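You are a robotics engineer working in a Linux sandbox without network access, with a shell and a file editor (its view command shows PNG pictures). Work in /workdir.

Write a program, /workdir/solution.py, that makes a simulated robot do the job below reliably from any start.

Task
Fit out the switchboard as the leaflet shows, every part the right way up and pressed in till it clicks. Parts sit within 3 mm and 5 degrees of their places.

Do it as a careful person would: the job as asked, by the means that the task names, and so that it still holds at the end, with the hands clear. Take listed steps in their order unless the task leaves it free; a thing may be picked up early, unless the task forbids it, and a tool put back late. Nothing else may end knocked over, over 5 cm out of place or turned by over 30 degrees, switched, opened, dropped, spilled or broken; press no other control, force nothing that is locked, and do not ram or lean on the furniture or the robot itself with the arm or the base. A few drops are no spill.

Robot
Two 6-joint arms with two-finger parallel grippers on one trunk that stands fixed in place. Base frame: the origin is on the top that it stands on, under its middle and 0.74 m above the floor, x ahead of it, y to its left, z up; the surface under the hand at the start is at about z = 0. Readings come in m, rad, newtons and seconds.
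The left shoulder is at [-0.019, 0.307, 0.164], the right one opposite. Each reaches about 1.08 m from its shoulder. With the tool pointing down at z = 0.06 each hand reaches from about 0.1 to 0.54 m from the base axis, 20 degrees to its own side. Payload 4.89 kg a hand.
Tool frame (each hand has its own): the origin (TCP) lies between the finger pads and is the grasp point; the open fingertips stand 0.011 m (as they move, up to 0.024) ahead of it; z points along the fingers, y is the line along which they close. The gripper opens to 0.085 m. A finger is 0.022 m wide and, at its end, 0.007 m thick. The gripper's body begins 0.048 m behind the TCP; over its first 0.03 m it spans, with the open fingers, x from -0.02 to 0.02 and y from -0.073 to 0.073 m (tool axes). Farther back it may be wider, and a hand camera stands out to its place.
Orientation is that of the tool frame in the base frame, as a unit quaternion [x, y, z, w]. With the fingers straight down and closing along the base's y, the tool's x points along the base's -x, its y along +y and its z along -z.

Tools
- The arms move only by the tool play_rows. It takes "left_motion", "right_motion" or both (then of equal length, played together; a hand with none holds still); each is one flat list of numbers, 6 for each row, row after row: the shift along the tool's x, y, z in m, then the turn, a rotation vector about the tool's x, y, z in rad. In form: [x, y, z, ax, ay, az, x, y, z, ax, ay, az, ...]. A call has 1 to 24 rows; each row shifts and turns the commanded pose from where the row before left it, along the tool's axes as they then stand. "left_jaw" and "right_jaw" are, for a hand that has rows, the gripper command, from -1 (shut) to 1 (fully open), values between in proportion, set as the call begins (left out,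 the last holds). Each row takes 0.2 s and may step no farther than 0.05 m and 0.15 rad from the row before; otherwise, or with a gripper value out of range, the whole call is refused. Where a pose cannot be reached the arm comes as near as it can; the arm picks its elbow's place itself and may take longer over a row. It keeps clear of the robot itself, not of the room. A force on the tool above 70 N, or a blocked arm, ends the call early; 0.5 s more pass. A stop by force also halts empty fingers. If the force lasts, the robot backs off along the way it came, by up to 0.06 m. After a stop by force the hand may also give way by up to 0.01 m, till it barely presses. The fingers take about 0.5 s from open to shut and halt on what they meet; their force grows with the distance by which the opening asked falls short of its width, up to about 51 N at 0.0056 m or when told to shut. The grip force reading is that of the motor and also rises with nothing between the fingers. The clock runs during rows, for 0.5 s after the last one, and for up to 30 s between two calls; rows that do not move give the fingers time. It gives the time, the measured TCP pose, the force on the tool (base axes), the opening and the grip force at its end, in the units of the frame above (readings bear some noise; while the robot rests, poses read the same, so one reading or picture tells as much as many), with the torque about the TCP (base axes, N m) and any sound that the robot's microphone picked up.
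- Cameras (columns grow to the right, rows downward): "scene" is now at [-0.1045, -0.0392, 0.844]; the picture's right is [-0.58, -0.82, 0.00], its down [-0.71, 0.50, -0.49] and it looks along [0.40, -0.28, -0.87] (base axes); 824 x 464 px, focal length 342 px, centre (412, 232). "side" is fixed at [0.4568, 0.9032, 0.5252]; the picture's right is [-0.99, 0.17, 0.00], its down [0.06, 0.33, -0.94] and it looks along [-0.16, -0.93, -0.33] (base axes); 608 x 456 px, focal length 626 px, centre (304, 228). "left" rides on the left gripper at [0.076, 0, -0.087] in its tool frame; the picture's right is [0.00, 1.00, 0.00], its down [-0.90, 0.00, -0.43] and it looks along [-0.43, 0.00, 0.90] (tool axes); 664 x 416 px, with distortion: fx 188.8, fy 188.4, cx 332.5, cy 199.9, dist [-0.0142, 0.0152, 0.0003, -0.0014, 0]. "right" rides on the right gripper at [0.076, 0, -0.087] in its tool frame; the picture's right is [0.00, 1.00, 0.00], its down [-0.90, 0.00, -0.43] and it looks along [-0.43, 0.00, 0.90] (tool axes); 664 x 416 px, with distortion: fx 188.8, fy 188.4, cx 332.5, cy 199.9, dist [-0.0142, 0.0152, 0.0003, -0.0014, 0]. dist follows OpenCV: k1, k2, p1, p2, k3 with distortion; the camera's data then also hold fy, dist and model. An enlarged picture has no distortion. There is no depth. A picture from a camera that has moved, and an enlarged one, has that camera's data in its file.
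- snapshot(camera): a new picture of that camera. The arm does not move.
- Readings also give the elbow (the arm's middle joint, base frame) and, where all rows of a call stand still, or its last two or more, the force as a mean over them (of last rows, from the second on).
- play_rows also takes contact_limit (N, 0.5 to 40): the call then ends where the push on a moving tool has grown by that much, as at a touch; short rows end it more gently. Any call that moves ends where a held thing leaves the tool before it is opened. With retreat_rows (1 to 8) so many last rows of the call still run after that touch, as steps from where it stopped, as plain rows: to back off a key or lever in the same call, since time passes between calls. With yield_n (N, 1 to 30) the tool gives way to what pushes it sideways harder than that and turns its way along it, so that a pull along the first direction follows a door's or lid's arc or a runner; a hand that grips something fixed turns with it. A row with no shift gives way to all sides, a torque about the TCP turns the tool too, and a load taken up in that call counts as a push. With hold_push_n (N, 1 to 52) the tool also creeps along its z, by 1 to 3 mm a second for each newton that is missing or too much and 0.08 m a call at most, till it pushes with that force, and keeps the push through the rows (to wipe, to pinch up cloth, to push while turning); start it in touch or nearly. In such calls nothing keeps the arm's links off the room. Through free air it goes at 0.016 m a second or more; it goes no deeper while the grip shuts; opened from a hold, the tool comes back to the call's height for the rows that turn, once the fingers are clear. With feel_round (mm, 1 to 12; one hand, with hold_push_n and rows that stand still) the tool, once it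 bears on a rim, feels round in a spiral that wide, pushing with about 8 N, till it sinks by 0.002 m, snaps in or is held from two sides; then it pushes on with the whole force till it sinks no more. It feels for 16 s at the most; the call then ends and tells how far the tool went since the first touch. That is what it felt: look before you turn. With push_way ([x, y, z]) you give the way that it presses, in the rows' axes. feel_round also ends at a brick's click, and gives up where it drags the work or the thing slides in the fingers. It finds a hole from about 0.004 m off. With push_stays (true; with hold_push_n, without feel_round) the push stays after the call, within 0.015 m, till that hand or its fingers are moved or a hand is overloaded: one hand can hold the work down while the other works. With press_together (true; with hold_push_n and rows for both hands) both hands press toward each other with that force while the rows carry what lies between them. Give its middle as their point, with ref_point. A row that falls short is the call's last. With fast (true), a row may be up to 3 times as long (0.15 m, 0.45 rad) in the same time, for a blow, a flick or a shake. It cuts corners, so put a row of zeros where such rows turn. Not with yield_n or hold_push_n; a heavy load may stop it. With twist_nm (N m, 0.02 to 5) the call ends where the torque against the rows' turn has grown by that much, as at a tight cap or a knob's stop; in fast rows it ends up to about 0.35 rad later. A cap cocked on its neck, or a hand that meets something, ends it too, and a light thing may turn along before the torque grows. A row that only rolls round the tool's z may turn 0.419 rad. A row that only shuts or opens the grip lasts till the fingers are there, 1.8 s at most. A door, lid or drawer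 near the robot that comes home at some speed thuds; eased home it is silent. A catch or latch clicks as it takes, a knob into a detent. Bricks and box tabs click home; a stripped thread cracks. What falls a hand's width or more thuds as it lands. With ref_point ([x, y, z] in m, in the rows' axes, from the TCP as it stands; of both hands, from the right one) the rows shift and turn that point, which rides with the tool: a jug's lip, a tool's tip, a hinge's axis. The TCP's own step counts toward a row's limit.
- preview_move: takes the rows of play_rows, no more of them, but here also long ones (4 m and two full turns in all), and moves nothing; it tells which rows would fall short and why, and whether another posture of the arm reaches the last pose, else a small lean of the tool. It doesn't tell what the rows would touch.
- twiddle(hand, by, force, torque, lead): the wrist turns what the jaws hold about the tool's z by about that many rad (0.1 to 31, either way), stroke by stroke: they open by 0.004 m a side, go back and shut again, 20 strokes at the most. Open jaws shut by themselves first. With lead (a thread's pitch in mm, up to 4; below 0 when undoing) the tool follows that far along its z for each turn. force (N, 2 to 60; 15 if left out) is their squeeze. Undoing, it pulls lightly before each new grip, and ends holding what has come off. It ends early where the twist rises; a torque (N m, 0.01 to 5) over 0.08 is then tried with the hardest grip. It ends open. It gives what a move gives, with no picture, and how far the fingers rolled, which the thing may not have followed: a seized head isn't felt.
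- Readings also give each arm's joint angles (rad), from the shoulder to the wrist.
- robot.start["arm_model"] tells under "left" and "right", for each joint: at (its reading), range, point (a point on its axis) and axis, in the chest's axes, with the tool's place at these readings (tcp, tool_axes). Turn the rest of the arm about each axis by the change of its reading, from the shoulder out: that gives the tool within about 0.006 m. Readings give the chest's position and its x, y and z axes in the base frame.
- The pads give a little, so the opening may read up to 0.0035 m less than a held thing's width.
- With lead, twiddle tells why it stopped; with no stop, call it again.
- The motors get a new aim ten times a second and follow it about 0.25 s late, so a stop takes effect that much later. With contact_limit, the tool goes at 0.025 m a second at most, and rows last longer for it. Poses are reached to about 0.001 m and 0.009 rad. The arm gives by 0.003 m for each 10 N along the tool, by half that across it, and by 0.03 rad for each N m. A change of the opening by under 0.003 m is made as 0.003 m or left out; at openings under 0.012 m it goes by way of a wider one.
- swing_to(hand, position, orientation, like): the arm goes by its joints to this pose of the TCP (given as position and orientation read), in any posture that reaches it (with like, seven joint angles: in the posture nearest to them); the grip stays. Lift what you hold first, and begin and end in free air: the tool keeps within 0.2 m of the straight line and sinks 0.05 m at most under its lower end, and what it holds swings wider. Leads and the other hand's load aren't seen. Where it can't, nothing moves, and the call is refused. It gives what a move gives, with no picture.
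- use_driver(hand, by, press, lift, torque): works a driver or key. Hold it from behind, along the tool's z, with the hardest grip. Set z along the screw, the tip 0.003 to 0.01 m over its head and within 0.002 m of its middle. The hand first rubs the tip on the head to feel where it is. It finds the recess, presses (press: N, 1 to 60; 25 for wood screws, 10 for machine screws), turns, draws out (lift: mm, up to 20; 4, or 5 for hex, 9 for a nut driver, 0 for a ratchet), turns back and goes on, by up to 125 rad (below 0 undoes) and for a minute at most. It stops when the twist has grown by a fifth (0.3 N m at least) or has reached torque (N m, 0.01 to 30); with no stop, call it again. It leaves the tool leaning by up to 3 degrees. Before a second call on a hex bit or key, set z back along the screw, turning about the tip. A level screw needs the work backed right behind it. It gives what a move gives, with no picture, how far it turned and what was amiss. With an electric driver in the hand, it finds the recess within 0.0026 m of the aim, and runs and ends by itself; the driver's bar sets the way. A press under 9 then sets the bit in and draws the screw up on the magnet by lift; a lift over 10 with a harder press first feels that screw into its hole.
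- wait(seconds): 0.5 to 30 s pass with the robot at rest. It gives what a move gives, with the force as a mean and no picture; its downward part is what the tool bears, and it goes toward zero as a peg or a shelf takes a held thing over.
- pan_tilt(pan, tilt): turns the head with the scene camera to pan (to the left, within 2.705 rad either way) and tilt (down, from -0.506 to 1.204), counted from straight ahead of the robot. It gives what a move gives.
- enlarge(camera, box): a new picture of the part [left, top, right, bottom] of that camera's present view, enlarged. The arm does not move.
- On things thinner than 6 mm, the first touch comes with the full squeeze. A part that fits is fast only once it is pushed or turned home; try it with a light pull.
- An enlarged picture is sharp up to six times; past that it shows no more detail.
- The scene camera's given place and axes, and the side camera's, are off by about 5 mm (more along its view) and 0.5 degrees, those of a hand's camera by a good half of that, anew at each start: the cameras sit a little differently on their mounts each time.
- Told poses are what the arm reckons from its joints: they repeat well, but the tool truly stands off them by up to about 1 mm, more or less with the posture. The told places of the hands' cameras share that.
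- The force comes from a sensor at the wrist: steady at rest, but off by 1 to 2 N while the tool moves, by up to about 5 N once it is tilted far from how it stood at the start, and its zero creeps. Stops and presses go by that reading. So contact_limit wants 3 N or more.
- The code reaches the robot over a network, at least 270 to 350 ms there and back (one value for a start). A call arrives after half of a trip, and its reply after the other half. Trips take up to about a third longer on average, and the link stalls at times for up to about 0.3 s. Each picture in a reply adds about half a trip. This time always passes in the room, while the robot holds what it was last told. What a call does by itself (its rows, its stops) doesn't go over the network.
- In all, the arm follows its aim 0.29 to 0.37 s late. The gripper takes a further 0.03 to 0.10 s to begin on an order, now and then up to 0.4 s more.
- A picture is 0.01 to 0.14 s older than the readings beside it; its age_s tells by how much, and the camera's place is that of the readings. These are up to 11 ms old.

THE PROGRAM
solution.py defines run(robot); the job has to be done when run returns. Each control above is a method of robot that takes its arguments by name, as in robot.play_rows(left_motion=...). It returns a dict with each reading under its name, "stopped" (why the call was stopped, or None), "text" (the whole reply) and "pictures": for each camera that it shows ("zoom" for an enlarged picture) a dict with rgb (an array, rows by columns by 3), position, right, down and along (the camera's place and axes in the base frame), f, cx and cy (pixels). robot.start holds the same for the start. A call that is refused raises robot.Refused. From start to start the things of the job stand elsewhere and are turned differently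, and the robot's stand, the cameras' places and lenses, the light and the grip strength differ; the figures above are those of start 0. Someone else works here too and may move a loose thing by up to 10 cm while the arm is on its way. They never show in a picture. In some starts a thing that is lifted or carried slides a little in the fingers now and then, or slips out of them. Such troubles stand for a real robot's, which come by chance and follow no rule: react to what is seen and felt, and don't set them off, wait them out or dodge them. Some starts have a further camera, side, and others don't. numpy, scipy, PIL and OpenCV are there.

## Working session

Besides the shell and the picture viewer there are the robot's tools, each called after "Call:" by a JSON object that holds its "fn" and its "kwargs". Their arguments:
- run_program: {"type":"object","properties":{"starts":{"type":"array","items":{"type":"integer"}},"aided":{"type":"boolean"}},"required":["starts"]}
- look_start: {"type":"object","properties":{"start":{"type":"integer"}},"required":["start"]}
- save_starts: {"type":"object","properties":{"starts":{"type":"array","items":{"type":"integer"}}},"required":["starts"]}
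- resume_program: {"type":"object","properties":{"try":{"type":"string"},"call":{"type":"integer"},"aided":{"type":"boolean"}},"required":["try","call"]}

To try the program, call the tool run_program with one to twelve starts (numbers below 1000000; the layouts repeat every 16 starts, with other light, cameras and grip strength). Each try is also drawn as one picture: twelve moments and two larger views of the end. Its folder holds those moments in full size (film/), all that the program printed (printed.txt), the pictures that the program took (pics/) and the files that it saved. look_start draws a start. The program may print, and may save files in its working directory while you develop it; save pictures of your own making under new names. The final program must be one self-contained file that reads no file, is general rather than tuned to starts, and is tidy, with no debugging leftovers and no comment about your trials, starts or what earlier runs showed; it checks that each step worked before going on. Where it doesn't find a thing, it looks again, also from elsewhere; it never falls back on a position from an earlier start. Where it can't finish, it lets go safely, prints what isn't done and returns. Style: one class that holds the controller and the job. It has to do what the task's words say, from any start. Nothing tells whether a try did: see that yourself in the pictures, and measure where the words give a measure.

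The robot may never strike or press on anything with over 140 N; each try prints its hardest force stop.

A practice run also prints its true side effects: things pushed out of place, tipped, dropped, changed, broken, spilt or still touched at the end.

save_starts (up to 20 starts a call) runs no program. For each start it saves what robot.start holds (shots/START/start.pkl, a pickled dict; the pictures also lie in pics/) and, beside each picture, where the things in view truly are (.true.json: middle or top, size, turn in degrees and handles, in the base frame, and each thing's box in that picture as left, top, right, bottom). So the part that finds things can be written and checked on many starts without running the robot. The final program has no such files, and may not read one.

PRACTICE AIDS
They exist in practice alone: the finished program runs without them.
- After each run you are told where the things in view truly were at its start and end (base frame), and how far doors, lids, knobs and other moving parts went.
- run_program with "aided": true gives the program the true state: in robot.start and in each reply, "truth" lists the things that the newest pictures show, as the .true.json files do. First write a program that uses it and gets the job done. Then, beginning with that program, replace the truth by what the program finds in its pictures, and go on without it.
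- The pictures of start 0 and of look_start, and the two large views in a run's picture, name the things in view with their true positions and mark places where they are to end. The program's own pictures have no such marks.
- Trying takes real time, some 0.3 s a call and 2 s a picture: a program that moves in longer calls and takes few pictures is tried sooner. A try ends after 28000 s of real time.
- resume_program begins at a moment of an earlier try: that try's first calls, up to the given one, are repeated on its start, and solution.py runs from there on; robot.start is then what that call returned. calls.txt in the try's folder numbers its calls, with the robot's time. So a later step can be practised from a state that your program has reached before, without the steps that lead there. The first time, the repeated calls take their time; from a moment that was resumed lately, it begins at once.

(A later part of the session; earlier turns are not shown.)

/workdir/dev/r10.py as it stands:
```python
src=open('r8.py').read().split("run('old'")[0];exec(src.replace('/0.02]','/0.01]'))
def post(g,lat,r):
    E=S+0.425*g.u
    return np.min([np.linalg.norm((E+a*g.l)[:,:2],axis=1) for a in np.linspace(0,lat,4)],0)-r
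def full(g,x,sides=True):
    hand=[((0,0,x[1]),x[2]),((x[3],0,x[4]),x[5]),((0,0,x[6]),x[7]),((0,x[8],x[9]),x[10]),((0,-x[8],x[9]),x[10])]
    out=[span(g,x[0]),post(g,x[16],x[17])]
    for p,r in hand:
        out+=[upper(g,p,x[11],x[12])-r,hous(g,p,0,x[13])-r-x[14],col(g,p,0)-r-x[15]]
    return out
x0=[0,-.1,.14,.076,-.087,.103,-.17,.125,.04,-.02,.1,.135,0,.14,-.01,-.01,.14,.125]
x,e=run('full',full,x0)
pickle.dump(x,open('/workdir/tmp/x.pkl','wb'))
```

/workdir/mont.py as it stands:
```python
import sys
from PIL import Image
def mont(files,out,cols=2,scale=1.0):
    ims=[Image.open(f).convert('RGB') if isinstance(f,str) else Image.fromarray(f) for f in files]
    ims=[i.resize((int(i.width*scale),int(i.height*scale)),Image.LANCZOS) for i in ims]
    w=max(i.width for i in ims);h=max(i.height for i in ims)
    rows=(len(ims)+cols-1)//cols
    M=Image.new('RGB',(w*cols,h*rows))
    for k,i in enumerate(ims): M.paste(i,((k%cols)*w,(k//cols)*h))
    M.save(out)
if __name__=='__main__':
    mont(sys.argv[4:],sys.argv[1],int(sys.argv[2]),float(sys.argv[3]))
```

```bash
cd /workdir/dev; cat job.py main.py full.py build.sh
```

```text
# ------------------------------------------------------------------ the job

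# The box and its board, the plugs' rest, the leaflet and the wall on the right, in the box's frame.
FIXTURES = np.array([*KINDS['box'].inner, block(0, 0, 280, 176, 0, 10), block(0, 114, 168, 40, 0, REST_TOP),
                     block(0, 300, 400, 200, 0, 300), block(700, 0, 200, 2000, 0, 1000)])
GIVE = 0.45 * MM
SWEEPS = ((0.3, np.pi / 2, (-0.88, -0.66, -0.44, -0.22, 0.0)), (0.33, -np.pi / 2, (-0.78, -0.55, -0.33, -0.11)))
LEFT_PARK = (0.35, 0.38, 0.42)
TRIES = 10
HARDEST_PRESS = 50


def require(condition, trouble):
    if not condition:
        raise RuntimeError(trouble)


class SwitchboardFitter:
    """Fits out the switchboard with the right hand, guided by that hand's camera."""

    def __init__(self, robot):
        self.robot = robot
        self.state = robot.start
        self.drift = np.zeros(3)
        self.aim = self.told_pose()
        self.mount = TOLD_MOUNT
        self.tint = self.box = self.held = None
        self.steps, self.fitted, self.things = leaflet(), [], []
        self.placed = self.snapped = False

    # ---- the job

    def fit_out(self):
        try:
            self.set_up()
            for step in self.steps:
                self.fit(step)
        except (RuntimeError, LookupError, self.robot.Refused) as trouble:
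            print(f'Giving up: {trouble}.')
        self.withdraw()
        undone = [step.name for step in self.steps[len(self.fitted):]]
        print('Not fitted: ' + ', '.join(undone) if undone else 'Every part is fitted and has snapped in.')

    def set_up(self):
        """Clear the left hand away, find the box, calibrate the camera on it and find the parts."""
        self.park_left()
        self.move(raised(self.aim, max(0.34 - self.aim[2, 3], 0.01)))
        for sweep in SWEEPS:
            views = self.sweep(*sweep)
            self.tint = table_tint(views)
            boxes = find_things(views, self.tint, ['box'])
            if boxes:
                break
        require(boxes, 'the box is nowhere to be seen')
        box = boxes[0].pose @ flat(0, 0, 0, np.pi * (boxes[0].pose[0, 1] < 0))
        close = [view for view in views if abs(view.tool[1, 3] - box[1, 3]) < 0.2]
        for heading, lean, offset, height in ((270, 0, (0.04, 0.02), 0.2), (180, 25, (0.03, 0), 0.19),
                                              (90, 0, (0.04, -0.02), 0.17)):
            self.travel(pointing_down((*(box[:2, 3] + offset), height), np.radians(heading), np.radians(lean)))
            close.append(self.look(surroundings(KINDS['box'], box, 25 * MM)))
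        self.mount, self.box, state = solve_mount(close, box, self.mount)
        self.note('mount', state[:11] * 1e3, state[11:] * 1e3, 'box', twist(self.box) * 1e3)
        for view in close: self.show('box', view, (KINDS['box'], self.box))
        for view in views:
            view.pose = view.tool @ self.mount
        self.take_stock(views)

    def fit(self, step):
        goal = self.box @ rigid(step.shift)
        for _ in range(TRIES):
            self.note('==', len(self.fitted), step.name)
            try:
                if not (self.held or self.placed):
                    self.fetch(step.name, goal)
                if self.held:
                    self.insert(step, goal)
                self.press_home(step, goal)
                self.fitted.append(step)
                self.save(f'{len(self.fitted):02d}')
                return
            except RuntimeError as trouble:
                print(f'{step.name}: {trouble}.')
                self.note('TROUBLE', trouble)
                self.recover()
        raise RuntimeError(f'the {step.name} would not go in')

    def recover(self):
        """Get the hand clear after a mishap, and put down what it can't fit as it holds it."""
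        self.play([self.aim], may_stop=True)
        if self.held and self.state['right_opening'] < self.held.grip.width / 2:
            self.held, self.things = None, []
        if not self.held:
            self.play([self.aim], max(self.state['right_opening'] + 6 * MM, 0.02), may_stop=True)
        self.shift((0, 0, max(self.travel_height(self.aim) - self.aim[2, 3], 0)), may_stop=True)
        if self.held:
            self.held.mishaps += 1
            if self.held.mishaps > 2:
                self.set_down(self.held.origin)

    def withdraw(self):
        try:
            if self.held:
                self.set_down(self.held.origin)
            self.travel(pointing_down((0.3, -0.15, 0.3), np.pi), FULL_OPENING)
        except (RuntimeError, self.robot.Refused) as trouble:
            print(f'While withdrawing: {trouble}.')
            self.play([self.aim], FULL_OPENING, may_stop=True)
            self.shift((0, 0, 0.08), may_stop=True)

    # ---- moving

    def told_pose(self, hand='right'):
        turn = Rotation.from_quat(self.state[hand + '_orientation']).as_rotvec()
        return rigid(self.state[hand + '_position'] + self.drift, turn)

    def play(self, poses, opening=None, may_stop=False, **options):
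        """Take the right hand through these poses. Tells whether it got there, where a stop is allowed."""
        if opening is not None:
            options['right_jaw'] = float(np.clip(2 * opening / FULL_OPENING - 1, -1, 1))
        for first in range(0, len(poses), 24):
            batch = poses[first:first + 24]
            self.state = self.robot.play_rows(right_motion=rows_between([self.aim, *batch]), **options)
            self.snapped |= 'snap' in self.state['text']
            told, stopped = self.told_pose(), self.state['stopped'] or ''
            miss = twist(inverse(batch[-1]) @ told)
            self.note('play', len(batch), options, 'miss', miss * 1e3, 'F', self.state['right_ft_force'], 'open', self.state['right_opening'], self.state['text'].split('head pan')[-1].partition('\n')[2].replace('\n', ' | '))
            give = np.linalg.norm(self.state['right_ft_force']) * GIVE
            self.aim = batch[-1]
            if stopped or np.linalg.norm(miss[:3]) > 3 * MM + give or np.linalg.norm(miss[3:]) > 0.025 + 5 * give:
                self.note('TEXT', stopped, '|', self.state['text'].split('time')[0][:300])
                self.aim = told
                if "row's line" in stopped:
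                    nearest = min(batch, key=lambda pose: np.linalg.norm(pose[:3, 3] - told[:3, 3]))
                    self.aim = rigid(told[:3, 3] - nearest[:3, 3]) @ nearest
                require(may_stop, 'the hand was stopped' if stopped else 'the hand fell short')
                return False
        return True

    def shift(self, way, stride=0.045, **options):
        return self.play(straight(self.aim, rigid(way) @ self.aim, stride), **options)

    def move(self, target, **options):
        return self.play(straight(self.aim, target), **options)

    def travel(self, target, opening=None):
        """Go to a pose over everything on the table."""
        if not self.play(route(self.aim, target, self.travel_height(target)), opening, may_stop=True):
            require(not self.state['stopped'], 'the hand was stopped on its way')
            self.play(route(self.aim, target, self.travel_height(target)))

    def travel_height(self, target):
        """The height at which the hand, and what it holds, clears everything on the table."""
        points = hand_points(FULL_OPENING / 2)
        if self.held:
            points = np.vstack([points, surroundings(self.held.kind, self.held.pose, 0)])
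        hang = -min((points @ pose[2, :3]).min() for pose in (self.aim, target))
        return max([0.07] + [step.shift[2] + step.kind.size[2] for step in self.fitted]) + hang + 0.012

    def park_left(self):
        start = self.told_pose('left')
        up = raised(start, LEFT_PARK[2] - start[2, 3])
        poses = [start, *straight(start, up), *straight(up, rigid(LEFT_PARK - up[:3, 3]) @ up)]
        for first in range(0, len(poses) - 1, 24):
            self.state = self.robot.play_rows(left_motion=rows_between(poses[first:first + 25]))

    def in_reach(self, target):
        way = route(self.aim, target, self.travel_height(target))
        way = way[::-int(np.ceil(len(way) / 24))][::-1]
        text = self.robot.preview_move(right_motion=rows_between([self.aim, *way]))['text']
        if 'short' in text: self.note('preview', text[:250])
        return 'short' not in text

    # ---- looking

    def look(self, points=None):
        """An enlarged picture from the hand camera that holds these points, or all that lies ahead."""
        box = (166, 15, 498, 223)
        if points is not None:
            pixels = project(Record(pose=self.aim @ self.mount, f=188.8, centre=(332, 200)), points)
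            low, high = np.maximum(pixels.min(0), (90, 0)), np.minimum(pixels.max(0), (574, 330))
            half = np.array([1.6, 1]) * max((high - low)[0] / 3.2, (high - low)[1] / 2, 40)
            middle = np.clip((low + high) / 2, half, (664, 416) - half)
            box = np.r_[middle - half, middle + half]
        picture = self.robot.enlarge(camera='right', box=[int(round(side)) for side in box])['pictures']['zoom']
        axes = Rotation.from_matrix(np.c_[picture['right'], picture['down'], picture['along']])
        tool = rigid(picture['position'], axes.as_rotvec()) @ inverse(TOLD_MOUNT)
        tool[:3, 3] = (tool[:3, 3] + self.state['right_position']) / 2 + self.drift
        if np.linalg.norm(twist(inverse(self.aim) @ tool)[3:]) > 0.012:
            self.aim = tool
        self.aim = rigid(tool[:3, 3] - self.aim[:3, 3]) @ self.aim
        return Record(image=cv2.GaussianBlur(picture['rgb'].astype(np.float32), (0, 0), 0.8), f=picture['f'],
                      centre=np.array([picture['cx'], picture['cy']]), tool=tool, pose=tool @ self.mount,
                      solids=[(tool, finger_boxes(self.state['right_opening']))])

    def sweep(self, x, heading, line):
        views = []
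        for y in line if self.aim[1, 3] < ARM_BASE[1] else line[::-1]:
            self.travel(pointing_down((x, y, 0.3), heading), FULL_OPENING)
            views.append(self.look())
            self.show('sweep', views[-1])
        return views

    def take_stock(self, views):
        """Find the parts that are not fitted yet."""
        names = [step.name for step in self.steps[len(self.fitted):]]
        board = [(self.box, block(0, 0, 244, 144, 0, 66)[None])]
        self.things = find_things(views, self.tint, names, board)
        for thing in self.things:
            kind = KINDS[thing.name]
            if kind.turns == 1:
                turn = yaw_of(inverse(thing.pose) @ self.box)
                thing.pose = thing.pose @ flat(0, 0, 0, turn - wrap(turn, np.pi) * (kind.family != 'knob'))
        for thing in self.things: self.note('found', thing.name, thing.pose[:3, 3] * 1e3, round(np.degrees(yaw_of(thing.pose))), round(thing.merit, 2))
        self.note('stock', len(self.things), 'of', len(names))

    def find(self, name):
        """The loose parts of a kind; where none is known, the table is looked over again."""
        views = []
        for sweep in SWEEPS:
            if all(thing.name != name for thing in self.things):
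                views += self.sweep(*sweep)
                self.take_stock(views)
        things = [thing for thing in self.things if thing.name == name]
        if not things:
            raise LookupError(f'no {name} is to be seen')
        return things

    def anchor(self, view, solids=()):
        """Shift a view, and the hand's reckoned place, so that the switchboard lies where it is known to."""
        board = assembly(self.fitted)
        moves = move_grid(*[(way, 2.4 * MM, 0.4 * MM) for way in (SHIFT_X, SHIFT_Y, SHIFT_Z)])
        starts = [self.box, *search_poses(view, board, self.box, solids, moves, most=2)]
        fit = max((refine_pose([view], board, start, [1 * MM] * 3 + [1e-4] * 3, solids, (1.1, 0.8, 0.6, 0.4), self.box)
                   for start in starts), key=lambda fit: fit.support)
        drift = np.clip(self.drift + (self.box - fit.pose)[:3, 3] * (fit.support > 0.35), -3 * MM, 3 * MM)
        back, self.drift = rigid(drift - self.drift), drift
        self.note('anchor', back[:3, 3] * 1e3, drift * 1e3, round(fit.support, 2), round(fit.count))
        view.pose, view.tool, self.aim = back @ view.pose, back @ view.tool, back @ self.aim
        view.solids = [(back @ pose, boxes) for pose, boxes in view.solids]

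    def sight_held(self, *others):
        """Measure how the held part lies in the fingers, in a picture that also shows its other poses."""
        held = self.held
        require(self.state['right_opening'] > held.grip.width / 2, 'it slipped out of the fingers')

        def look():
            poses = (self.aim @ held.pose, *others)
            return self.look(np.vstack([surroundings(held.kind, pose, 20 * MM) for pose in poses]))

        view = look()
        fit = fit_held([view], held)
        if fit.support < held.support - 0.08:
            self.note('doubt', round(fit.support, 2))
            self.shift((0.008, 0.008, 0.012))
            aside = look()
            self.show('aside', aside)
            self.shift((-0.008, -0.008, -0.012))
            view = look()
            fit = fit_held([view, aside], held, widely=True)
        self.note('held', twist(held.grip.pose @ fit.pose) * 1e3, round(fit.support, 2), round(fit.count))
        if not others: self.show('held', view, (held.kind, view.tool @ fit.pose))
        require(fit.support > 0.35, 'it is not seen to lie well in the fingers')
        held.pose, held.support = fit.pose, fit.support
        return view

    def sight_over(self, goal):
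        """Where the held part is, by a picture that shows it together with the switchboard."""
        view = self.sight_held(goal)
        self.anchor(view, [(view.tool @ self.held.pose, self.held.kind.inner)])
        self.show('align', view, (self.held.kind, view.tool @ self.held.pose), (assembly(self.fitted), self.box))
        self.note('at', twist(inverse(goal) @ view.tool @ self.held.pose) * 1e3)
        return view.tool @ self.held.pose

    def sight_loose(self, step, goal):
        """The fit of a part that was let go in its seat."""
        view = self.look(surroundings(step.kind, goal, 25 * MM))
        self.anchor(view, [(goal, step.kind.inner)])
        fits = [refine_pose([view], step.kind, raised(goal, height * MM), [1.5 * MM] * 2 + [3 * MM] + [0.03] * 3,
                            reaches=(2, 1.5, 1, 0.7, 0.5)) for height in (1, 4, 7)]
        fit = max(fits, key=lambda fit: fit.support)
        self.show('loose', view, (step.kind, fit.pose))
        self.note('loose', twist(inverse(goal) @ fit.pose) * 1e3, [round(f.support, 2) for f in fits], likeness(view, step.kind, fit.pose))
        return fit

    # ---- planning

    def obstacles(self, without=None):
        return ([(self.box, FIXTURES)] + [(self.box @ rigid(step.shift), step.kind.inner) for step in self.fitted]
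                + [bounds(thing) for thing in self.things if thing is not without])

    def shortfall(self, tool, opening, margin, without=None):
        """How far above this pose the hand has to stay to keep clear of everything."""
        return max(0, margin - headroom(apply(tool, hand_points(opening)), self.obstacles(without), margin))

    def grip_options(self, things, goal):
        """Ways to take one of the things that also serve to fit it, the best first."""
        options = []
        for grip in grips_for(things[0].name):
            place = goal @ grip.pose
            if arm_margin(place) < -0.02:
                continue
            gap = self.shortfall(place, grip.width + 4 * MM, 0.7 * MM)
            place = raised(place, gap)
            for thing in things:
                grasp = thing.pose @ grip.pose
                margin = min(column_margin(grasp, 0.125), column_margin(place, 0.125))
                turn = winding(grasp, place)
                if gap > 0.015 or margin < 0 or turn > np.pi and KINDS[thing.name].family == 'plate':
                    continue
                if not self.shortfall(grasp, grip.width + 9 * MM, 2 * MM, thing):
                    cost = grip.cost + gap / 0.005 + max(0, 0.018 - margin) / 0.003 + turn / 4
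                    options.append(Record(thing=thing, grip=grip, poses=(grasp, place), cost=cost))
        return sorted(options, key=lambda option: option.cost)

    def staging_options(self, things):
        """Ways to take one of the things and stand it on a free spot within easy reach, the best first."""
        takes = []
        for grip in grips_for(things[0].name):
            for thing in things:
                grasp = thing.pose @ grip.pose
                margin = column_margin(grasp, 0.125)
                if margin > 0 and not self.shortfall(grasp, grip.width + 9 * MM, 2 * MM, thing):
                    takes.append((grip.cost + max(0, 0.018 - margin) / 0.003, thing, grip))
        spots = [self.box @ flat(x, y, 0) for x in (-0.3, -0.25, -0.2, 0.2, 0.25, 0.3) for y in (0.03, 0.07, 0.11)]
        spots = [spot for spot in spots if headroom(spot[None, :3, 3], self.obstacles(), 0.05) > -MM]
        options = []
        for cost, thing, grip in sorted(takes, key=lambda take: take[0])[:8]:
            for spot in sorted(spots, key=lambda spot: np.linalg.norm(spot[:2, 3] - thing.pose[:2, 3])):
                place = spot @ grip.pose
                if column_margin(place, 0.125) > 0.015 and not self.shortfall(place, grip.width + 9 * MM, 2 * MM):
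                    options.append(Record(thing=thing, grip=grip, spot=spot, poses=(thing.pose @ grip.pose, place)))
                    break
        return options

    def first_in_reach(self, options):
        for option in options[:8]:
            if all(self.in_reach(outward(pose, -4 * MM)) for pose in option.poses):
                return option
        return None

    # ---- handling

    def fetch(self, name, goal):
        """Take a part of this kind in a grip that serves to fit it, by way of a free spot if need be."""
        for _ in range(4):
            things = self.find(name)
            option = self.first_in_reach(self.grip_options(things, goal))
            if option:
                self.pick(option.thing, option.grip)
                return
            option = self.first_in_reach(self.staging_options(things))
            require(option, 'it lies out of reach')
            self.note('staging')
            self.pick(option.thing, option.grip)
            self.set_down(option.spot)
        raise RuntimeError('no grip serves to fit it')

    def pick(self, thing, grip):
        kind = KINDS[thing.name]
        self.travel(raised(thing.pose @ grip.pose, 0.05), grip.width + 9 * MM)
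        view = self.look(surroundings(kind, thing.pose, 20 * MM))
        fit = fit_level([view], kind, thing.pose, 6 * MM, 0.08, lift=1.2 * MM)
        alike = likeness(view, kind, fit.pose) if len(kind.marks) > 1 else None
        self.note('pick', thing.name, grip.label, twist(inverse(thing.pose) @ fit.pose) * 1e3, fit.support, alike)
        self.show('pick', view, (kind, fit.pose))
        others, self.things = [other for other in self.things if other is not thing], []
        require(fit.support > 0.45 and (alike is None or alike > 0.2), 'it no longer lies where it was seen')
        self.move(fit.pose @ grip.pose, contact_limit=8)
        self.play([self.aim], 0)
        require(abs(self.state['right_opening'] - grip.width) < 3 * MM, 'the fingers did not close on it')
        self.things = others
        self.held = Record(name=thing.name, kind=kind, pose=inverse(grip.pose), grip=grip, origin=fit.pose,
                           support=0.68, mishaps=0)
        self.shift((0, 0, 0.05))
        self.sight_held()

    def let_go(self, clearance):
        self.play([self.aim], self.held.grip.width + clearance)
        self.held = None

    def set_down(self, spot):
        held = self.held
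        self.travel(raised(spot, 0.02) @ inverse(held.pose))
        self.sight_held()
        self.move(raised(spot, 0.006) @ inverse(held.pose))
        self.shift((0, 0, -0.007), 2 * MM, may_stop=True, contact_limit=4)
        self.let_go(9 * MM)
        self.things.append(Record(name=held.name, pose=spot))

    def carry(self, hover):
        """Bring the held part to a pose; plates go low and along the rows, under the arm's shoulder."""
        if self.held.kind.family != 'plate':
            self.travel(hover @ inverse(self.held.pose))
            return
        way = (hover - self.aim @ self.held.pose)[:3, 3]
        self.shift(way * EZ)
        self.move(rigid(-way * EY) @ hover @ inverse(self.held.pose))
        self.sight_held()
        self.move(rigid(-way * EY) @ hover @ inverse(self.held.pose))
        self.move(hover @ inverse(self.held.pose), contact_limit=6)

    def align(self, step, goal, hover):
        """Hang the held part at a hover pose, as square to its goal as the step wants; gives its pose there."""
        pose = self.sight_over(goal)
        for _ in range(8):
            if (np.abs(twist(inverse(goal) @ pose)[3:]) < step.squareness).all():
                break
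            tool = hover @ inverse(self.held.pose)
            self.play([*straight(self.aim, tool @ rigid(turn=(0, 0, 0.03))), tool])
            pose = self.sight_over(goal)
        return pose

    def insert(self, step, goal):
        """Lower the held part into its seat as far as the fingers can go, and let go of it."""
        hover = raised(goal, step.hover)
        if step.name == 'grid frame':
            hover = hover @ flat(-0.07, 0.012, 0)
        self.carry(hover)
        way = (goal - self.align(step, goal, hover))[:3, 3]
        gap = max(self.shortfall(goal @ inverse(self.held.pose), self.held.grip.width + 4 * MM, 0.7 * MM), 1.5 * MM)
        require(gap < step.catch + 2 * MM, 'it lies too deep in the fingers')
        self.snapped = False
        self.shift(way * (1, 1, 0))
        floor = self.aim[2, 3] + way[2]
        for _ in range(2):
            if self.shift((0, 0, floor + gap - self.aim[2, 3]), 2 * MM, may_stop=True, contact_limit=6):
                break
            require(self.state['right_opening'] > self.held.grip.width / 2, 'it slipped out of the fingers')
            if self.aim[2, 3] - floor < step.catch:
                break
        self.note('inserted', (self.aim[2, 3] - floor) * 1e3, 'gap', gap * 1e3)
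        require(self.aim[2, 3] - floor < max(gap + MM, step.catch), 'it caught on the way in')
        self.let_go(4 * MM)
        self.placed = True
        self.shift((0, 0, 0.03))

    def press_home(self, step, goal):
        """Press a part that stands in its seat until it snaps in."""
        for _ in range(3):
            if self.snapped:
                break
            fit = self.sight_loose(step, goal)
            offset = twist(inverse(goal) @ fit.pose)
            if fit.support < 0.4 or np.linalg.norm(offset[:2]) > 3 * MM or offset[2] > min(step.catch, 8 * MM):
                break
            self.press(apply(goal, step.spot), max(offset[2], 2 * MM), step.straddle)
        self.placed = False
        if not self.snapped:
            self.things = [thing for thing in self.things if thing.name != step.name]
            self.things.append(Record(name=step.name, pose=fit.pose))
            raise RuntimeError('it did not snap in')

    def press(self, point, proud, opening):
        """Press with the edge of the fingertips, harder and harder, on what stands proud of a point."""
        grip = make_grip((0, 0, 0), 270, 16, opening / MM)
        touch = rigid(point - self.box[:3, 3]) @ self.box @ grip.pose @ rigid((FINGER_WIDTH / 2, 0, 0))
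        self.travel(raised(touch, proud + 2 * MM), opening)
        while not self.snapped and self.state['right_ft_force'][2] < HARDEST_PRESS:
            depth = touch[2, 3] - self.told_pose()[2, 3]
            if depth > 4 * MM or not self.shift((0, 0, -3.9 * MM), MM, may_stop=True):
                break
        self.note('pressed', (self.told_pose()[2, 3] - touch[2, 3]) * 1e3, self.state['right_ft_force'], self.snapped)
        self.move(raised(touch, 0.03))


def run(robot):
    SwitchboardFitter(robot).fit_out()
def run(robot):
    t = time.process_time(); s = Dev(robot); s.fit_out(); s.note('cpu', time.process_time() - t)
#!/bin/bash
# usage: build.sh [tail file]  -> solution.py   (no argument: the final program, without the dev hooks)
cd /workdir/dev
if [ -z "$1" ]; then cat core.py parts.py detect.py paths.py job.py main.py | grep -vE 'self\.(note|show|save)\(' > ../solution.py; else cat core.py parts.py detect.py paths.py job.py devtools.py $1 > ../solution.py; fi
python3 -m py_compile ../solution.py
```

```bash
cd /workdir/dev; cat devtools.py lib.py lib2.py sv.py lg.sh p2.py; ls ../runs | tail -30
```

```text
import pickle, time, os
np.set_printoptions(precision=2, suppress=True, linewidth=250)
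def dump_state(s):
    return {k: v for k, v in vars(s).items() if k not in ('robot', 'state', 'log', 'count')}
class Dev(SwitchboardFitter):
    def __init__(s, robot):
        s.log = open('log.txt', 'w'); s.count = 0; s.calls = 0
        class Counted:
            Refused = robot.Refused; start = robot.start
            def __getattr__(_, name):
                def call(**kw):
                    s.calls += 1
                    r = getattr(robot, name)(**kw)
                    if 'truth' in r: s.truth = r['truth']
                    return r
                return call
        super().__init__(Counted())
    def note(s, *w):
        print(f"[{s.calls} {s.state['time']:.0f}]", *[round(x, 2) if isinstance(x, float) and abs(x) > 0.2 else x for x in w], file=s.log, flush=True)
    def show(s, tag, view, *items):
        s.count += 1
        raw = dict(vars(view)); raw['image'] = cv2.imencode('.png', np.clip(view.image, 0, 255).astype(np.uint8))[1]
        pickle.dump((raw, [(dict(vars(k)), p) for k, p in items]), open(f'v{s.calls:04d}_{s.count:03d}_{tag}.pkl', 'wb'))
    def save(s, tag):
        pickle.dump(dump_state(s), open(f'state_{tag}.pkl', 'wb')); s.note('SAVED', tag)
    def load(s, path):
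        vars(s).update(pickle.load(open(path, 'rb')))
import sys,pickle,glob,os,time
sys.path.insert(0,'/workdir');sys.path.insert(0,'/workdir/dev')
from off import *
for _f in ('parts','detect','paths'): exec(compile(open(f'/workdir/dev/{_f}.py').read(),_f,'exec'))
from lib import *
exec(compile(open('/workdir/dev/job.py').read(),'job','exec'))
def offline(path):
    s=SwitchboardFitter.__new__(SwitchboardFitter);vars(s).update(pickle.load(open(glob.glob('/workdir/runs/'+path)[0],'rb')));return s
# show saved views: sv.py rundir cols scale pattern...
from lib import *
def kind(k):
    k=Record(**k)
    if k.edges.shape[1]==14: k.edges=np.c_[k.edges,np.zeros(len(k.edges))]
    return k
def render(f,over=True):
    raw,items=pickle.load(open(f,'rb'));v=Record(**raw);v.raw=cv2.imdecode(v.image,1);v.image=v.raw.astype(np.float32)
    img=np.clip((v.raw/max(np.percentile(v.raw,99.5),80))**0.75*255,0,255).astype(np.uint8)
    items=[(kind(k),p) for k,p in items]
    if over:
      for k,p in items: img=draw(v,k,p,[(q,o.inner) for o,q in items if o is not k],img=img,k=1)
    cv2.putText(img,os.path.basename(f)[:-4],(4,14),0,.5,(255,255,0))
    return img
def vload(f):
    raw,items=pickle.load(open(f,'rb'));v=Record(**raw);v.raw=cv2.imdecode(v.image,1);v.image=v.raw.astype(np.float32)
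    return v,[(kind(k),p) for k,p in items]
if __name__=='__main__':
    d=glob.glob(f'/workdir/runs/{sys.argv[1]}*')[0]
    fs=[f for p in sys.argv[4:] for f in sorted(glob.glob(f'{d}/v*{p}*.pkl'))]
    mont([render(f,not os.environ.get('RAW')) for f in fs],'/workdir/tmp/a.png',int(sys.argv[2]),float(sys.argv[3]));print(len(fs))
#!/bin/bash
# lg.sh RUNGLOB [pattern]: the log without quiet moves
for d in /workdir/runs/$1; do echo "## $(basename $d)"; sed 's/miss \[[^]]*\]//; s/np.float64//g; s/  */ /g' $d/log.txt | grep -E "${2:-TROUBLE|staging|doubt|stock|cpu|preview|stopped|short}" | cut -c1-${3:-170}; done
from p1 import *
import collections
cnt=collections.Counter()
for st in L:
    c={t['name']:t['centre'] for t in L[st]};by=(c['grid frame'][1]+c['cover plate'][1])/2
    box=flat(0.272,by,0,-np.pi/2);things=[]
    for t in L[st]:
        n=t['name'].replace(' module','');n='white socket' if n=='socket' else n
        if n!='grid frame':things.append(Record(name=n,pose=flat(*t['centre'][:2],0,np.radians(t['yaw']))))
    obs=[(box,np.array([block(0,0,244,144,0,58)]))];msg=[]
    for name,x,y in slots():
        goal=box@flat(x*MM,y*MM,0.036);place=[];pick=[]
        for g in grips_for(name):
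            T=goal@g.pose;short=max(0,.7*MM-headroom(apply(T,hand_points(g.width+4*MM)),obs,.7*MM))
            m=column_margin(raised(T,short),0.125)
            if m>0.006 and short<0.0145:place.append((g.cost,g.label,round(22-short*1e3),round(m*1e3)))
            for i,t in enumerate(things):
                if t.name==name.replace('grey s','white s'):
                    T=t.pose@g.pose
                    if column_margin(T,0.125)>0.006 and headroom(apply(T,hand_points(g.width+8*MM)),obs+[bounds(o) for o in things if o is not t],2*MM)>2*MM: pick.append((g.cost,g.label,i))
        both=sorted((p[0],p[1],p[2],q[2]) for p in place for q in pick if p[1]==q[1])
        if not place: msg.append('NOPLACE '+name)
        if not pick:
            i=[t.name for t in things].index(name.replace('grey s','white s'));msg.append(f'NOPICK {name} {things[i].pose[:2,3]} {np.degrees(yaw_of(things[i].pose)):.0f}')
        elif not both: i=min(pick)[2];msg.append('stage')
        else: i=both[0][3];cnt[both[0][1]]+=1
        things.pop(i);obs.append((goal,KINDS[name].inner))
    print(st,round(by,3),msg)
print(cnt)
012_start2
013_start2
014_start2
015_start2
016_start2
017_start2
018_start2
019_start2
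020_start2
021_start2
022_start2
023_start0
023_start1
023_start2
023_start4
024_start0
024_start1
024_start2
024_start4
025_start0
026_start16
026_start17
026_start18
026_start20
026_start22
026_start23
026_start24
026_start25
027_start3
027_start5
```

View /workdir/start0/pics/000_scene.png

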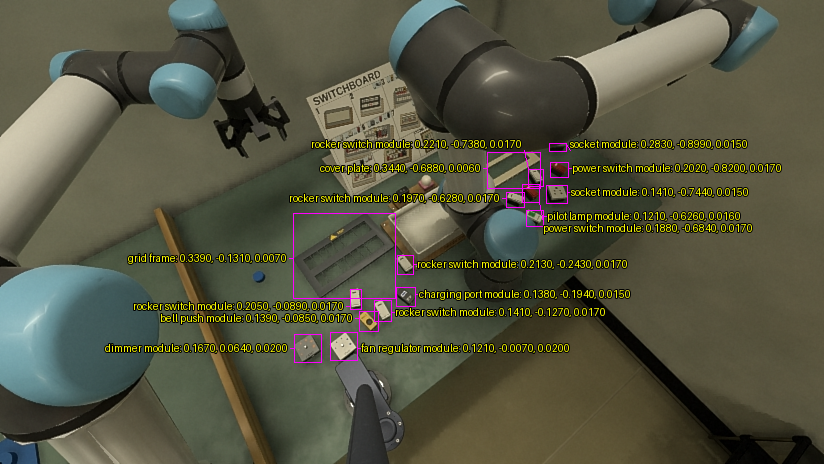

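```bash
cd /workdir/dev; cat off.py | head -90; cat r12.py; ./lg.sh '026*' 'TROUBLE|staging|doubt|stock|cpu' 140 | head -120
```

```text
import pickle,sys,glob,os
sys.path.insert(0,'/workdir/dev');sys.path.insert(0,'/workdir')
from core import *
from mont import mont
np.set_printoptions(precision=2,suppress=True,linewidth=170)
M0=np.eye(4);M0[:3,:3]=np.c_[[0,1,0],[-np.cos(np.radians(25.5)),0,-np.sin(np.radians(25.5))],[-np.sin(np.radians(25.5)),0,np.cos(np.radians(25.5))]];M0[:3,3]=[0.0767,0,-0.087]
def load(f,M=M0):
    p=pickle.load(open(f,'rb'))
    C=np.eye(4);C[:3,:3]=Rotation.from_matrix(np.c_[p['right'],p['down'],p['along']]).as_matrix();C[:3,3]=p['position']
    tool=C@inverse(M0);tool[:3,3]=(tool[:3,3]+p['tool'][0])/2
    return Record(raw=p['rgb'],image=cv2.GaussianBlur(p['rgb'].astype(np.float32),(0,0),0.8),f=p['f'],centre=np.array([p['cx'],p['cy']]),tool=tool,pose=tool@M,solids=[],name=os.path.basename(f))
def draw(v,model,pose,solids=(),img=None,k=2,reach=0.5):
    if img is None:
        img=cv2.resize(np.clip((v.raw/255.)**0.7*255,0,255).astype(np.uint8),None,fx=k,fy=k,interpolation=cv2.INTER_CUBIC)
    s=match_edges(v,model,pose,solids,reach*MM)
    if len(s.points):
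        e=edge_errors(v,s,pose)
        for p,st,w,ee in zip(s.pixels,s.stride,s.weight,e):
            a=((p-st*0.25+0.5)*k-0.5)*16;b=((p+st*0.25+0.5)*k-0.5)*16
            cv2.line(img,tuple(a.astype(int)),tuple(b.astype(int)),(0,255,0) if w>0.2 and abs(ee)<0.25*MM else (255,0,255),1,cv2.LINE_AA,4)
    return img
I6=np.eye(6)
def planar(ext,step,aext,astep): return move_grid((I6[0],ext*MM,step*MM),(I6[1],ext*MM,step*MM),(I6[5],np.radians(aext),np.radians(astep)))
def mk(*e,inner=None): return Record(family='',edges=np.vstack(e),inner=np.array(inner if inner else [block(0,0,0,0,-99,-99)]))
def gridded(v,pose,hw,hl,ppm,tick=5,off=(0,0),gain=0.6):
    raw=Record(**vars(v));raw.image=v.raw.astype(np.float32)
    im=rectify(raw,pose@flat(off[0]*MM,off[1]*MM,0),hw*MM,hl*MM,MM/ppm)
    im=np.ascontiguousarray((np.clip(im/max(np.percentile(im,99.5),60),0,1)**gain*255).astype(np.uint8))
    o=im.copy()
    for x in range(int(np.ceil((off[0]-hw)/tick))*tick,int(off[0]+hw)+1,tick):
        u=int(round((x-off[0]+hw)*ppm-.5));cv2.line(o,(u,0),(u,9999),(0,255,255),1)
    for y in range(int(np.ceil((off[1]-hl)/tick))*tick,int(off[1]+hl)+1,tick):
        u=int(round((hl-y+off[1])*ppm-.5));cv2.line(o,(0,u),(9999,u),(0,255,255),1)
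    im=cv2.addWeighted(im,.7,o,.3,0)
    for x in range(int(np.ceil((off[0]-hw)/tick))*tick,int(off[0]+hw)+1,tick):
        if x%(2*tick)==0:cv2.putText(im,str(x),(int((x-off[0]+hw)*ppm)+1,10),0,.35,(255,0,255))
    for y in range(int(np.ceil((off[1]-hl)/tick))*tick,int(off[1]+hl)+1,tick):
        if y%(2*tick)==0:cv2.putText(im,str(y),(0,int((hl-y+off[1])*ppm)-1),0,.35,(255,0,255))
    return im
def locate(v,m,x,y,a,ext=2.5,z=0,aext=1.5):
    T=search_pose(v,m,flat(x,y,z,np.radians(a)),(),planar(ext,0.2,aext,0.25))
    return refine_pose([v],m,T,[3e-3,3e-3,2e-4,.001,.001,.02]).pose
def side(T,axis,d):
    n=np.array(axis,float);P=np.eye(4);P[:3,:3]=np.c_[np.cross(EZ,n),EZ,n];P[:3,3]=n*d*MM;return T@P
def tri(obs):
    A=np.zeros((3,3));b=np.zeros(3)
    for v,px in obs:
        d=unit(v.pose[:3,:3]@np.r_[(np.array(px)-v.centre)/v.f,1]);P=np.eye(3)-np.outer(d,d);A+=P;b+=P@v.pose[:3,3]
    return np.linalg.solve(A,b)
def pfit(build,par,free,views,poses,groups,reaches=(1.5,1.0,0.6,0.45,0.4),solids=(),fixz=True,vs=0.25e-3):
    """joint fit of params, object poses (x,y,z,yaw) and per-view shifts. groups[i]=index of pose for view i"""
    par=dict(par);poses=list(poses);base=[v.pose.copy() for v in views];sh=np.zeros((len(views),3));p0=dict(par)
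    for reach in reaches:
        m=build(**par);n=len(free)+4*len(poses)+3*len(views);H=np.zeros((n,n));g=np.zeros(n);rows=[]
        dm=[]
        for k in free:
            e=1e-6;m2=build(**{**par,k:par[k]+e})
            if m2.edges.shape!=m.edges.shape: e=-e;m2=build(**{**par,k:par[k]+e})
            dm.append((m2.edges-m.edges)/e)
        for i,v in enumerate(views):
            T=poses[groups[i]];s=match_edges(v,m,T,solids,reach*MM)
            if not len(s.points):continue
            e=edge_errors(v,s,T);S=edge_slopes(v,s,T);J=np.zeros((len(e),n))
            E=m.edges[s.keep];off=unit(s.points-E[:,:3])
            for j,d in enumerate(dm): J[:,j]=((d[s.keep,:3]+d[s.keep,12:13]*off)*S[:,:3]).sum(1)
            k=len(free)+4*groups[i];J[:,k:k+4]=S[:,[0,1,2,5]]
            k=len(free)+4*len(poses)+3*i;J[:,k:k+3]=-S[:,:3]@T[:3,:3].T
            rows.append((J,e,s.weight,np.maximum(.3*reach*MM,.4/s.scale)))
        J,e,w,gr=[np.concatenate(x) for x in zip(*rows)]
        pr=np.r_[np.full(len(free),1/2.**2),np.tile([1e4,1e4,1/(3e-4 if fixz else 3e-3)**2,1e2],len(poses)),np.full(3*len(views),1/vs**2)]
        x0=np.r_[[par[k]-p0[k] for k in free],np.zeros(4*len(poses)),sh.ravel()];x=np.zeros(n)
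        for it in range(8):
            W=w/(1+((e+J@x)/gr)**2)/(3*gr)**2;H=J.T*W@J+np.diag(pr)
            x=np.linalg.solve(H,-J.T@(W*e)-pr*x0)
        for j,k in enumerate(free):par[k]+=x[j]
        for j in range(len(poses)):
            d=x[len(free)+4*j:][:4];poses[j]=poses[j]@flat(*d)
        sh+=x[len(free)+4*len(poses):].reshape(-1,3)
        for v,b,d in zip(views,base,sh):v.pose=rigid(d)@b
    sd=np.sqrt(np.diag(np.linalg.inv(H)))
    print('  '.join(f'{k}={par[k]:.2f}({sd[j]:.2f})' for j,k in enumerate(free)),'| inl',round(float((w*(np.abs(e+J@x)<2*gr)).mean()),2),'shift sd',sh.std(0)*1e3,[(T[:3,3]*1e3,round(np.degrees(yaw_of(T)),2)) for T in poses])
    return par,poses
src=open('r10.py').read().split("x0=[")[0];exec(src)
def c3(g,x):
    hand=[((0,0,x[1]),x[2]),((x[3],0,x[4]),x[5]),((0,x[9],x[6]),x[7]),((0,-x[9],x[6]),x[7])]
    out=[span(g,x[0])]
    for p,r in hand:
        out+=[upper(g,p,x[8],0)-r,col(g,p,0)-r]
    return out
x,e=run('c3',c3,[0,-.1,.16,.076,-.11,.12,-.01,.118,.135,.022])
def c4(g,x):
    hand=[((0,0,x[1]),x[2]),((x[3],0,x[4]),x[5]),((0,x[9],x[6]),x[7]),((0,-x[9],x[6]),x[7])]
    out=[span(g,x[0])]
    for p,r in hand:
        out+=[upper(g,p,x[8],0)-r,np.linalg.norm(pt(g,p),axis=1)-r]
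    return out
run('c4',c4,[0,-.1,.16,.076,-.11,.12,-.01,.118,.135,.022])
st=rigid(np.array([154.04,-533.81,123.87])*MM,np.radians([39.56,6.39,0]))@pointing_down((0,0,0),np.radians(115))
print(np.array(c3(geo([st]),x)).T*1e3)
PP=geo([w for way,t in old for w in way[:(int(re.search(r'short: row (\d+)',t)[1])-1 if 'short' in t else len(way))][-3:]])
print('old positives',np.percentile(np.min(c3(PP,x),0),[0,1,5,25])*1e3)
NN=geo([way[int(re.search(r'short: row (\d+)',t)[1])-1] for way,t in old if 'short' in t and 'body' in t])
print('old negatives',np.percentile(np.min(c3(NN,x),0),[50,75,90,95,99])*1e3)
## 026_start16
[18 34] stock 20 of 20
[77 149] doubt 0.81
[102 190] doubt 0.82
[148 268] doubt 0.83
[258 461] doubt 0.86
[307 538] TROUBLE it caught on the way in
[314 549] TROUBLE it caught on the way in
[456 781] TROUBLE it caught on the way in
[463 792] TROUBLE it caught on the way in
[470 803] TROUBLE it caught on the way in
[490 832] TROUBLE it caught on the way in
[497 843] TROUBLE it caught on the way in
[504 854] TROUBLE it caught on the way in
[524 883] TROUBLE it caught on the way in
[531 894] TROUBLE it caught on the way in
[538 905] TROUBLE it caught on the way in
[558 934] TROUBLE it caught on the way in
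[566 946] cpu 48.5
## 026_start17
[18 36] stock 20 of 20
[60 117] TROUBLE it no longer lies where it was seen
[73 137] stock 19 of 19
[77 156] TROUBLE it no longer lies where it was seen
[90 176] stock 19 of 19
[94 195] TROUBLE it no longer lies where it was seen
[107 215] stock 19 of 19
[111 234] TROUBLE it no longer lies where it was seen
[124 255] stock 19 of 19
[128 273] TROUBLE it no longer lies where it was seen
[141 293] stock 19 of 19
[145 312] TROUBLE it no longer lies where it was seen
[158 332] stock 19 of 19
[162 351] TROUBLE it no longer lies where it was seen
[175 371] stock 19 of 19
[179 390] TROUBLE it no longer lies where it was seen
[192 410] stock 18 of 19
[196 428] TROUBLE it no longer lies where it was seen
[209 448] stock 19 of 19
[213 466] TROUBLE it no longer lies where it was seen
[217 475] cpu 127.68
## 026_start18
[18 34] stock 20 of 20
[158 299] doubt 0.8
[203 377] doubt 0.79
[272 499] doubt 0.78
[457 805] TROUBLE it caught on the way in
[464 816] TROUBLE it caught on the way in
[471 827] TROUBLE it caught on the way in
[488 851] doubt 0.67
[495 861] TROUBLE it caught on the way in
[502 872] TROUBLE it caught on the way in
[509 884] TROUBLE it caught on the way in
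[526 908] doubt 0.69
[533 920] TROUBLE it caught on the way in
[540 931] TROUBLE it caught on the way in
[547 942] TROUBLE it caught on the way in
[567 973] TROUBLE it caught on the way in
[575 987] cpu 50.11
## 026_start20
[18 35] stock 20 of 20
[169 311] doubt 0.82
[184 336] TROUBLE the hand was stopped
[197 358] doubt 0.2
[244 435] doubt 0.86
[303 522] staging
[311 537] doubt 0.76
[408 699] doubt 0.26
[414 705] doubt 0.3
[420 712] doubt 0.2
[438 739] TROUBLE it did not snap in
[441 744] TROUBLE it lies out of reach
[444 748] TROUBLE it lies out of reach
[447 752] TROUBLE it lies out of reach
[450 756] TROUBLE it lies out of reach
[453 760] TROUBLE it lies out of reach
[456 764] TROUBLE it lies out of reach
[459 768] TROUBLE it lies out of reach
[462 772] TROUBLE it lies out of reach
[465 776] TROUBLE it lies out of reach
[469 782] cpu 45.44
## 026_start22
[18 35] stock 20 of 20
[75 144] doubt 0.77
[100 184] doubt 0.15
[297 527] TROUBLE it caught on the way in
[322 563] doubt 0.73
[421 731] TROUBLE it caught on the way in
[428 741] TROUBLE it caught on the way in
[457 788] TROUBLE it caught on the way in
[464 798] TROUBLE it caught on the way in
[471 809] TROUBLE it caught on the way in
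[491 837] TROUBLE it caught on the way in
[498 848] TROUBLE it caught on the way in
[505 859] TROUBLE it caught on the way in
[525 888] TROUBLE it caught on the way in
[532 899] TROUBLE it caught on the way in
[539 909] TROUBLE it caught on the way in
[559 938] TROUBLE it caught on the way in
[567 951] cpu 48.07
## 026_start23
[18 35] stock 20 of 20
[204 393] doubt 0.85
[230 436] doubt 0.89
[269 494] staging
[277 510] TROUBLE the hand fell short
[281 515] TROUBLE the hand fell short
[285 520] TROUBLE the hand fell short
[293 530] cpu 29.89
## 026_start24
[18 34] stock 20 of 20
[45 90] TROUBLE it did not snap in
[50 95] staging
[57 109] doubt 0.3
[65 126] doubt 0.36
[77 143] TROUBLE it no longer lies where it was seen
[90 162] stock 19 of 20
[98 188] stock 19 of 20
[99 215] cpu 56.15
## 026_start25
```

```bash
cd /workdir/dev; cat r10.py; cat r9.py | head -14; cat r8.py | head -14; timeout 500 python3 r12.py 2>&1 | tail -20
```

```text
src=open('r8.py').read().split("run('old'")[0];exec(src.replace('/0.02]','/0.01]'))
def post(g,lat,r):
    E=S+0.425*g.u
    return np.min([np.linalg.norm((E+a*g.l)[:,:2],axis=1) for a in np.linspace(0,lat,4)],0)-r
def full(g,x,sides=True):
    hand=[((0,0,x[1]),x[2]),((x[3],0,x[4]),x[5]),((0,0,x[6]),x[7]),((0,x[8],x[9]),x[10]),((0,-x[8],x[9]),x[10])]
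    out=[span(g,x[0]),post(g,x[16],x[17])]
    for p,r in hand:
        out+=[upper(g,p,x[11],x[12])-r,hous(g,p,0,x[13])-r-x[14],col(g,p,0)-r-x[15]]
    return out
x0=[0,-.1,.14,.076,-.087,.103,-.17,.125,.04,-.02,.1,.135,0,.14,-.01,-.01,.14,.125]
x,e=run('full',full,x0)
pickle.dump(x,open('/workdir/tmp/x.pkl','wb'))
src=open('r8.py').read().split("run('old'")[0];exec(src)
x,e=run('capsule+cam',lambda g,x:[span(g,x[0]),upper_seg(g,x[1],x[2],x[3],x[4])-x[5],upper(g,(x[7],0,x[8]),x[3],x[4])-x[6]],[0,-.11,-.03,.135,0,.15,.103,.076,-.087])
Q=G.Q;k=Q[:,3]<2.74
img=np.full((800,1600,3),255,np.uint8)
tcp=G.T[:,:3,3]-S
feats={'j1':Q[:,0],'j2':Q[:,1],'j3':Q[:,3],'j5':Q[:,5],'j6':Q[:,6],'z':G.T[:,2,3],'lat':(tcp*G.l).sum(1),'out':(tcp*G.o).sum(1)}
for i,(n,f) in enumerate(feats.items()):
    ox,oy=i%4*400,i//4*400;lo,hi=f[k].min(),f[k].max()
    cv2.putText(img,f'{n} {lo:.2f}..{hi:.2f}',(ox+10,oy+15),0,.5,(0,0,0));cv2.line(img,(ox,oy+260),(ox+390,oy+260),(0,0,0))
    for a,b,c in zip(f[k],e[k],Q[k,6]): cv2.circle(img,(int(ox+5+(a-lo)/(hi-lo)*380),int(oy+260-b*4000)),2,tuple(int(v) for v in cv2.applyColorMap(np.uint8([[abs(c)/3.1*255]]),cv2.COLORMAP_JET)[0,0]),-1)
cv2.imwrite('/workdir/tmp/a.png',img)
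from r6 import *
G2=geo([outward(b[0],0.01) for b in B])
def run(name,terms,x0):
    def err(x):
        a=np.min(terms(G,x),0);b=np.min(terms(G2,x),0)
        return a/np.maximum((b-a)/0.01,0.05),(b-a)/0.01
    x0=np.array(x0);x=x0.copy()
    for fs in (5,1.5): x=least_squares(lambda x:np.r_[err(x)[0]/0.002,(x-x0)/0.02],x,loss='soft_l1',f_scale=fs,x_scale=0.01).x
    M=np.array(terms(G,x));e,g=err(x)
    print(name,np.round(x*1e3),'\n  pct',np.percentile(e,[1,5,25,50,75,95,99,100])*1e3,np.bincount(M.argmin(0)),'grad',np.percentile(g,[5,50,95]))
    return x,e
span=lambda g,x:(2.772-g.j3)*.39+x
run('old',lambda g,x:[span(g,x[0]),upper(g,(0,0,x[1]),x[2],0)-x[3],upper(g,(.076,0,-.087),x[2],0)-x[4]],[0,-.092,.132,.155,.103])
run('capsule+cam',lambda g,x:[span(g,x[0]),upper_seg(g,x[1],x[2],x[3],x[4])-x[5],upper(g,(x[7],0,x[8]),x[3],x[4])-x[6]],[0,-.11,-.03,.135,0,.15,.103,.076,-.087])
c3 [  -1.  -97.  157.   71. -108.  116.    0.  108.  134.   27.] 
  pct [-14.76 -11.7   -3.52  -0.44   2.67  11.8   30.66  77.05] [282 508  27 145   6 102 168  87  39] grad [0.55 0.99 1.37]
c4 [  -1.  -93.  157.   69. -109.  118.  -10.  112.  130.   26.] 
  pct [-15.96 -11.74  -3.45  -0.48   2.79  20.87  40.44  76.62] [289 551  55 150   8 130  82  98   1] grad [0.55 0.99 1.36]
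[[124.17  16.63  49.58  44.49  61.6   -4.73  49.39  31.23  33.17]]
old positives [-12.76  -7.8   -0.76  14.5 ]
old negatives [-10.89  -5.47  -1.84  -1.05   2.23]
```

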